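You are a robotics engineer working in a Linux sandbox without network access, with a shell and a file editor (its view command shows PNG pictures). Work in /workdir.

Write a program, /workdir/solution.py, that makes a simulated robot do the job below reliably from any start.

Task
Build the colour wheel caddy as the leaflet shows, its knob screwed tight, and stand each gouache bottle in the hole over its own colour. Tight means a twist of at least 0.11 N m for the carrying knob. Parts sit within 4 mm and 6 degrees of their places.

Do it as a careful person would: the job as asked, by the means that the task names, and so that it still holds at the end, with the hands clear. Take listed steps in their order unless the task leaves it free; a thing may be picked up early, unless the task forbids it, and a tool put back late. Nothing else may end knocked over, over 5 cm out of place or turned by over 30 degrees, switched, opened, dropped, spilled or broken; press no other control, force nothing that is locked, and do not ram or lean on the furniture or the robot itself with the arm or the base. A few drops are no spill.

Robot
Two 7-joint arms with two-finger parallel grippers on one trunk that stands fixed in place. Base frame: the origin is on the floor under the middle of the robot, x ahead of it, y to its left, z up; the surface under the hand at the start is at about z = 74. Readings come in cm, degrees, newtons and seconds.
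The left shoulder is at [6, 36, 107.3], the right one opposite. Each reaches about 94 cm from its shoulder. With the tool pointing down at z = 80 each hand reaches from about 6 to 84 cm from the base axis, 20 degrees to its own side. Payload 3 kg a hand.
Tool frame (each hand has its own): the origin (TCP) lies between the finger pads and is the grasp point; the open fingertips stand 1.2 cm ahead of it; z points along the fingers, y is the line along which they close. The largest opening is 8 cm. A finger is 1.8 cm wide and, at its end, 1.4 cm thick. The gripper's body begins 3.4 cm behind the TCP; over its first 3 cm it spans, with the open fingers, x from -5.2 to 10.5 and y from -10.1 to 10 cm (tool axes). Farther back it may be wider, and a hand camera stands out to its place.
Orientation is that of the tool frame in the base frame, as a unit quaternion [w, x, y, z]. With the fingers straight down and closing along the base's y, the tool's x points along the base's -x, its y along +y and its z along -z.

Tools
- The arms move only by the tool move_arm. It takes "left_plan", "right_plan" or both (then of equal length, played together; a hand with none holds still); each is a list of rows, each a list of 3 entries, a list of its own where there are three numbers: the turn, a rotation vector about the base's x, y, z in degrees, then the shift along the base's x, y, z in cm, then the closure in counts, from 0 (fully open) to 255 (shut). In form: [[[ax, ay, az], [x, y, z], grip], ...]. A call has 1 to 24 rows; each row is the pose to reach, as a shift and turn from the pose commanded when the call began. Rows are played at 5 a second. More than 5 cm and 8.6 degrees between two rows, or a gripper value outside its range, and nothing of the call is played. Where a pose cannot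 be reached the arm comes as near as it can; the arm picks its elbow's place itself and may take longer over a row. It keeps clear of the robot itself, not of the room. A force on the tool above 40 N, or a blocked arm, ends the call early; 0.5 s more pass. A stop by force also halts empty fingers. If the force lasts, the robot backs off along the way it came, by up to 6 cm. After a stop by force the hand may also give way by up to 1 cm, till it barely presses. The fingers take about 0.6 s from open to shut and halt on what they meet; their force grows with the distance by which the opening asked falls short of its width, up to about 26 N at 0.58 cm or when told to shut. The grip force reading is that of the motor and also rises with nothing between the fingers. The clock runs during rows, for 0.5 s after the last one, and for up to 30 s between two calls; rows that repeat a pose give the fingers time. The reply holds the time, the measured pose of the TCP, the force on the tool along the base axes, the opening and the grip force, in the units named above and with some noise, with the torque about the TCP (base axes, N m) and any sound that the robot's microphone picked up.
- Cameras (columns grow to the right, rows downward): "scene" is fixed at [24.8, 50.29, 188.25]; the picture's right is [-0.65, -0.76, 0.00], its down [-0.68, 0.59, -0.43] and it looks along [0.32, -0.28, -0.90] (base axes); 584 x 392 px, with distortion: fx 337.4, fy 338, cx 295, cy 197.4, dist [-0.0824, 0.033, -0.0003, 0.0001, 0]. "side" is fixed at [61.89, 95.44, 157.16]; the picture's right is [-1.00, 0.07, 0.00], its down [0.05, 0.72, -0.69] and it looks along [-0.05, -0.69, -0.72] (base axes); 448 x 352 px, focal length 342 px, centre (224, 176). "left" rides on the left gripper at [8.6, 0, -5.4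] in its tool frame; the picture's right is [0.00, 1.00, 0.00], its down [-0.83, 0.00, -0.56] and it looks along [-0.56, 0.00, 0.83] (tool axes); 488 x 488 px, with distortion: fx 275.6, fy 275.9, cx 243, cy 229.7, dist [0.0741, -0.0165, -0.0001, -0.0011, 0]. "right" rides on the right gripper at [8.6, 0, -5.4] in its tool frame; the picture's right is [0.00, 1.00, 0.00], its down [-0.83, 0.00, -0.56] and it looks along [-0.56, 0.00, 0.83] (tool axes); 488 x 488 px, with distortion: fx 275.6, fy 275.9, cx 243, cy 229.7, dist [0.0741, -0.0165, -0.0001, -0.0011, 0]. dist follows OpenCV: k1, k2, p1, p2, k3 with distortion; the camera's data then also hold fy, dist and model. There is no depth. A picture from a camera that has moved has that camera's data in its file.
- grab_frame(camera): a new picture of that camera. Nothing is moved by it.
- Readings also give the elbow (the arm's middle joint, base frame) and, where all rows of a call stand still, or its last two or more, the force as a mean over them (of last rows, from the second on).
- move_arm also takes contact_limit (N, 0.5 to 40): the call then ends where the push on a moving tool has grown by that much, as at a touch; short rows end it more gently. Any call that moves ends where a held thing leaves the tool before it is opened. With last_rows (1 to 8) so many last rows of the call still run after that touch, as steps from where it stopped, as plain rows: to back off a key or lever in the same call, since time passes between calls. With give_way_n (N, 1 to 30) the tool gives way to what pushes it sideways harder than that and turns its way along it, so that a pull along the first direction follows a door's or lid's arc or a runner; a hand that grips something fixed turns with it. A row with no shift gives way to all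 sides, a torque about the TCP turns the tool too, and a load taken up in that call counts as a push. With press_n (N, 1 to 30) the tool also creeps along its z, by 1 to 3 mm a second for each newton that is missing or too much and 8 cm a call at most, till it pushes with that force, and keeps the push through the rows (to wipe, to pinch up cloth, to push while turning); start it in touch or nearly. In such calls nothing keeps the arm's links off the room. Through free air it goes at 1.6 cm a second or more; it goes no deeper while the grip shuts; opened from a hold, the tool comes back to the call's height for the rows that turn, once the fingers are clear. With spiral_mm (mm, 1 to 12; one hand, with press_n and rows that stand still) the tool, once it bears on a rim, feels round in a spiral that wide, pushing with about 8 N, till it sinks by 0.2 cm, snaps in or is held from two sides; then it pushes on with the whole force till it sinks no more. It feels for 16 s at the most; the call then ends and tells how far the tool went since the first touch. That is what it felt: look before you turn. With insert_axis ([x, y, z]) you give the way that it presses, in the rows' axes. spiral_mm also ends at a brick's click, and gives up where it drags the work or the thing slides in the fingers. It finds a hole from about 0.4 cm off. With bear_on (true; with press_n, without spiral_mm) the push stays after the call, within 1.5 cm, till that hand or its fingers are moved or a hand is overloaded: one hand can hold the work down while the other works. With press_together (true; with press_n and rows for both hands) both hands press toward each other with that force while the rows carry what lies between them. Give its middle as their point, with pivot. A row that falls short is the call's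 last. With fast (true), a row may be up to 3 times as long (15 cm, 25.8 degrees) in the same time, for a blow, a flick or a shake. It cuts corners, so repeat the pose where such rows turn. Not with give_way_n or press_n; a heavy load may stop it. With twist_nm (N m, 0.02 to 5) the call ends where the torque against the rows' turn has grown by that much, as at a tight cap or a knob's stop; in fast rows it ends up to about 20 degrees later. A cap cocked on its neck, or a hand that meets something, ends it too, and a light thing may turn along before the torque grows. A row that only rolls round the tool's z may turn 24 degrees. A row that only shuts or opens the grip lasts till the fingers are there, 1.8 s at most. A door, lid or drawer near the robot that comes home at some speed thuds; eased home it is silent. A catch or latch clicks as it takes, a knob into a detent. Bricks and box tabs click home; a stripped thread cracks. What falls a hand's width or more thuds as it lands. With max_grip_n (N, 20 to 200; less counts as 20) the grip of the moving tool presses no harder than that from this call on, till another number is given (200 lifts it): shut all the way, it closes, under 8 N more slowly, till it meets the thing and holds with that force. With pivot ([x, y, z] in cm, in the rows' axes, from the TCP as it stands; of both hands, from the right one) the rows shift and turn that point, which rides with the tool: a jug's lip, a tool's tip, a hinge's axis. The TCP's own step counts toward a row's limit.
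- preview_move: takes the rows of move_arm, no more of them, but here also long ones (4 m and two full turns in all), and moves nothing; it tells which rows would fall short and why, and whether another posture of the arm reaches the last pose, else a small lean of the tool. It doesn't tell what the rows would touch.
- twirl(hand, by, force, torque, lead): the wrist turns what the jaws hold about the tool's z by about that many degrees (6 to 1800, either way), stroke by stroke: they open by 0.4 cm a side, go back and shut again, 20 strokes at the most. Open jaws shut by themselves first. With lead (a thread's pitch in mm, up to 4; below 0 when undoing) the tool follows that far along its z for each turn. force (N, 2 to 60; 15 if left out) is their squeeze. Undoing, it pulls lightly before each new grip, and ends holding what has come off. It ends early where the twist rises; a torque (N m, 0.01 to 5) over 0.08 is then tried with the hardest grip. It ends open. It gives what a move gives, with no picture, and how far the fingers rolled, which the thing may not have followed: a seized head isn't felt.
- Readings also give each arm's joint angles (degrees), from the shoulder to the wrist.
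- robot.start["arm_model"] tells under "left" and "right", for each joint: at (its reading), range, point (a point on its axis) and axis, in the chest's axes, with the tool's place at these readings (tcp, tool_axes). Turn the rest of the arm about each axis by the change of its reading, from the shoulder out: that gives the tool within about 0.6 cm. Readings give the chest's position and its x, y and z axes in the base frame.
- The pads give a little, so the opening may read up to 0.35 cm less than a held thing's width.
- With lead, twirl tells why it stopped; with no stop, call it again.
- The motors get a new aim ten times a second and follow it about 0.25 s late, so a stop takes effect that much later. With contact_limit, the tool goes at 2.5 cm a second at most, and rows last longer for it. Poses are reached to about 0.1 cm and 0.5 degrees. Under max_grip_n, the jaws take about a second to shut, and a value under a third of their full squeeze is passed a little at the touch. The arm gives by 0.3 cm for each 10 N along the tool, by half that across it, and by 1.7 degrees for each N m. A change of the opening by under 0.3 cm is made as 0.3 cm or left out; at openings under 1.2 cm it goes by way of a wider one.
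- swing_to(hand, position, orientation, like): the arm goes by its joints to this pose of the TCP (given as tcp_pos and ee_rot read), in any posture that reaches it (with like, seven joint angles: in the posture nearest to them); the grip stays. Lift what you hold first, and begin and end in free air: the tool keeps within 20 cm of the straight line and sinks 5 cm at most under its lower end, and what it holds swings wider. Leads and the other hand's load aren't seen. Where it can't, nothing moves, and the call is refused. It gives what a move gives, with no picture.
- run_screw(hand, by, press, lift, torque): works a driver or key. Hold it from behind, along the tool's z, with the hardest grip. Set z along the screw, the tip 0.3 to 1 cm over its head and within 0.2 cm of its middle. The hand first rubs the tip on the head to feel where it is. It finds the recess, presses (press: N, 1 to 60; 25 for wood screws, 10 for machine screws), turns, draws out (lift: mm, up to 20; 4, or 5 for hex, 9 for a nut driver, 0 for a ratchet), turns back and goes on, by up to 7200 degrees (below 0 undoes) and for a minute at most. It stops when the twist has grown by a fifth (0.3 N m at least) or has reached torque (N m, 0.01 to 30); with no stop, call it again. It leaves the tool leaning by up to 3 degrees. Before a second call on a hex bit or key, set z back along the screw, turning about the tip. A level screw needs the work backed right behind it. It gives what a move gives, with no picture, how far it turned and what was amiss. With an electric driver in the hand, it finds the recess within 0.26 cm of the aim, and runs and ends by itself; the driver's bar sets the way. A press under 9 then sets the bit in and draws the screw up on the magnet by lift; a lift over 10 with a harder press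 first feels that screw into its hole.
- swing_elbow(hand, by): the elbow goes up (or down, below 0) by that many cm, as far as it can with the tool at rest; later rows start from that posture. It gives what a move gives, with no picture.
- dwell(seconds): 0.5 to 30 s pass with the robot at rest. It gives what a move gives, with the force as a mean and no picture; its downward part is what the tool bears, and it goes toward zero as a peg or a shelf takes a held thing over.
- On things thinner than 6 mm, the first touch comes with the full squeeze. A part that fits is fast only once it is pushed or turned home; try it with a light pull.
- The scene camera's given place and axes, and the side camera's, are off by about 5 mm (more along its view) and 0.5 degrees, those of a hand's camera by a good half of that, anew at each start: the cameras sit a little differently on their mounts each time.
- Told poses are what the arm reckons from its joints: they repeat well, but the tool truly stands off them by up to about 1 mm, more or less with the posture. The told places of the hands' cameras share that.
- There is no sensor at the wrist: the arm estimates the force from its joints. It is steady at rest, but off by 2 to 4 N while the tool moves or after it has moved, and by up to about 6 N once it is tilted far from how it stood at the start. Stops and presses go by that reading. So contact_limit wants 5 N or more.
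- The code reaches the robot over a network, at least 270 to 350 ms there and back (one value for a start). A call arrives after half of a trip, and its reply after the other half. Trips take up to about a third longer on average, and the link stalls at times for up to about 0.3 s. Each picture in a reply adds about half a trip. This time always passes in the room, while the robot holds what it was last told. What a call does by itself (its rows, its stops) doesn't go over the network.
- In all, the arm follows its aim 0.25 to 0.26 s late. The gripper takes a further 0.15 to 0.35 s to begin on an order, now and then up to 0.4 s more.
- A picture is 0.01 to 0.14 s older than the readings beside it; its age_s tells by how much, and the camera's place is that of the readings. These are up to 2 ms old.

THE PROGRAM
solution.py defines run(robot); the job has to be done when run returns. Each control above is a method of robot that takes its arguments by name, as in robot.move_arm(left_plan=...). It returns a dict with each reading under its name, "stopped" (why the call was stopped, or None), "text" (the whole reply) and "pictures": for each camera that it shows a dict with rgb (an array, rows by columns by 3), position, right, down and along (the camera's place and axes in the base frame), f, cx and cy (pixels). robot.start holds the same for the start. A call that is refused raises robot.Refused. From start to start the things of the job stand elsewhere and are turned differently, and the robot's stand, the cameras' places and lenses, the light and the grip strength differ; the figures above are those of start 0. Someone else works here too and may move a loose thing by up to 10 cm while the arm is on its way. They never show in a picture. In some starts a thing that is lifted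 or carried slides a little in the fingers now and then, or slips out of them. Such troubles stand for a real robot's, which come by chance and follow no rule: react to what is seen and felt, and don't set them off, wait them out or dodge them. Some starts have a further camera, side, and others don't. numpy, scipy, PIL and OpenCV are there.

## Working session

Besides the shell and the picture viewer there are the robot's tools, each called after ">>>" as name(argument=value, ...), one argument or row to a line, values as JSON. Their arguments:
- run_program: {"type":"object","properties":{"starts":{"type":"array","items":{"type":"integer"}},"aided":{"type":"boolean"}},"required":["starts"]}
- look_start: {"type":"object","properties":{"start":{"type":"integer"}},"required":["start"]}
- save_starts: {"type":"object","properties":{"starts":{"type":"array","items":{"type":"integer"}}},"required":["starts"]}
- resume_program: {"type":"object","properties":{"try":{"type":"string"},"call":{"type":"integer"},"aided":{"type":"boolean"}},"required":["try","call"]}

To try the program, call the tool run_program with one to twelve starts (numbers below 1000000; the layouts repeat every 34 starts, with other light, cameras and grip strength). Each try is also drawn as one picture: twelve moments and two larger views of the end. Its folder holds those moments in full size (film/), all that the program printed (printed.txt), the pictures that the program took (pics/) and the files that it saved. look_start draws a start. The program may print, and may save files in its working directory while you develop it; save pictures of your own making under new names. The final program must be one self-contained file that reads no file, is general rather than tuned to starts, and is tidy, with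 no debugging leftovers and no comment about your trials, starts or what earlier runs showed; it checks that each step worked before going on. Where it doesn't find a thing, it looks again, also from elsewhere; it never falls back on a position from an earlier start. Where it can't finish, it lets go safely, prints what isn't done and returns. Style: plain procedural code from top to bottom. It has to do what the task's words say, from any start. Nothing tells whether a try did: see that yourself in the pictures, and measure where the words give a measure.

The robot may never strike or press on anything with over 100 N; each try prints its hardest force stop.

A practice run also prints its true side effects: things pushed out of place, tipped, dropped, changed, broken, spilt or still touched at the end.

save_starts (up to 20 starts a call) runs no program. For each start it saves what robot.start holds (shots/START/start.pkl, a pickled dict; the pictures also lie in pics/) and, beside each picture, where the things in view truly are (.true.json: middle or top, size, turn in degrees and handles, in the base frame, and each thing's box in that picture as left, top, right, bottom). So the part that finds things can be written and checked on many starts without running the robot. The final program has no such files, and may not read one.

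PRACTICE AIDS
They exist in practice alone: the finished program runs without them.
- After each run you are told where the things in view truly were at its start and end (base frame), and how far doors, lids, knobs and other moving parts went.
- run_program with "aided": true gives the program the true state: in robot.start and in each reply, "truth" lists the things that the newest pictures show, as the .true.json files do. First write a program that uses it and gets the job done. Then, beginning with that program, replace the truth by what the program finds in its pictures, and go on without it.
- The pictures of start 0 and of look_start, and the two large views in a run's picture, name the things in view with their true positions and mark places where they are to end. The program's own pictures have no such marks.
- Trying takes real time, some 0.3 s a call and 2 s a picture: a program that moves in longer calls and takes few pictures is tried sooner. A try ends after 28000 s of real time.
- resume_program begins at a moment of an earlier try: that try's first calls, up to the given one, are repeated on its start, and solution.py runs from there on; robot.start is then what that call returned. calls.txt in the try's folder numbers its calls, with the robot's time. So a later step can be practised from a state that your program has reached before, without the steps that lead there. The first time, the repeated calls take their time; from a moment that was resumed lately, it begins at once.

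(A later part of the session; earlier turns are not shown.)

View /workdir/v/m.png

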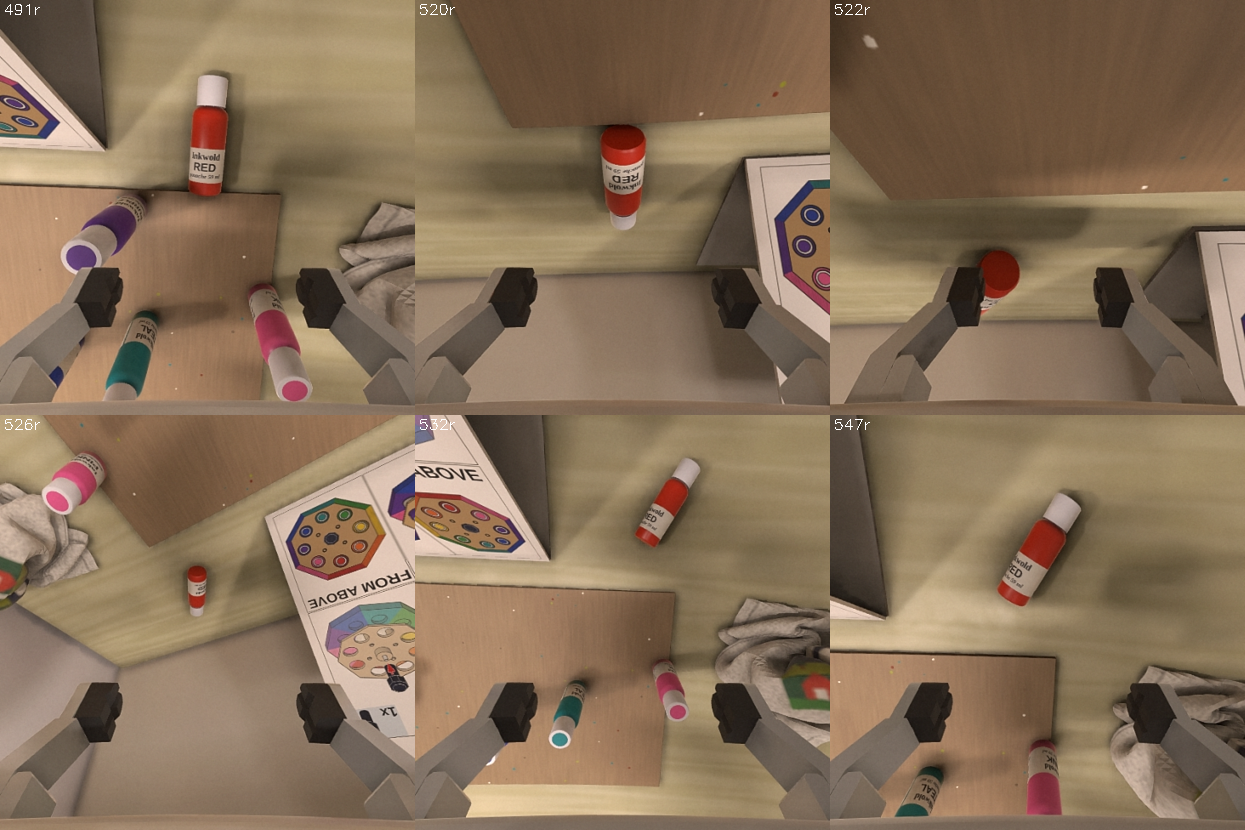

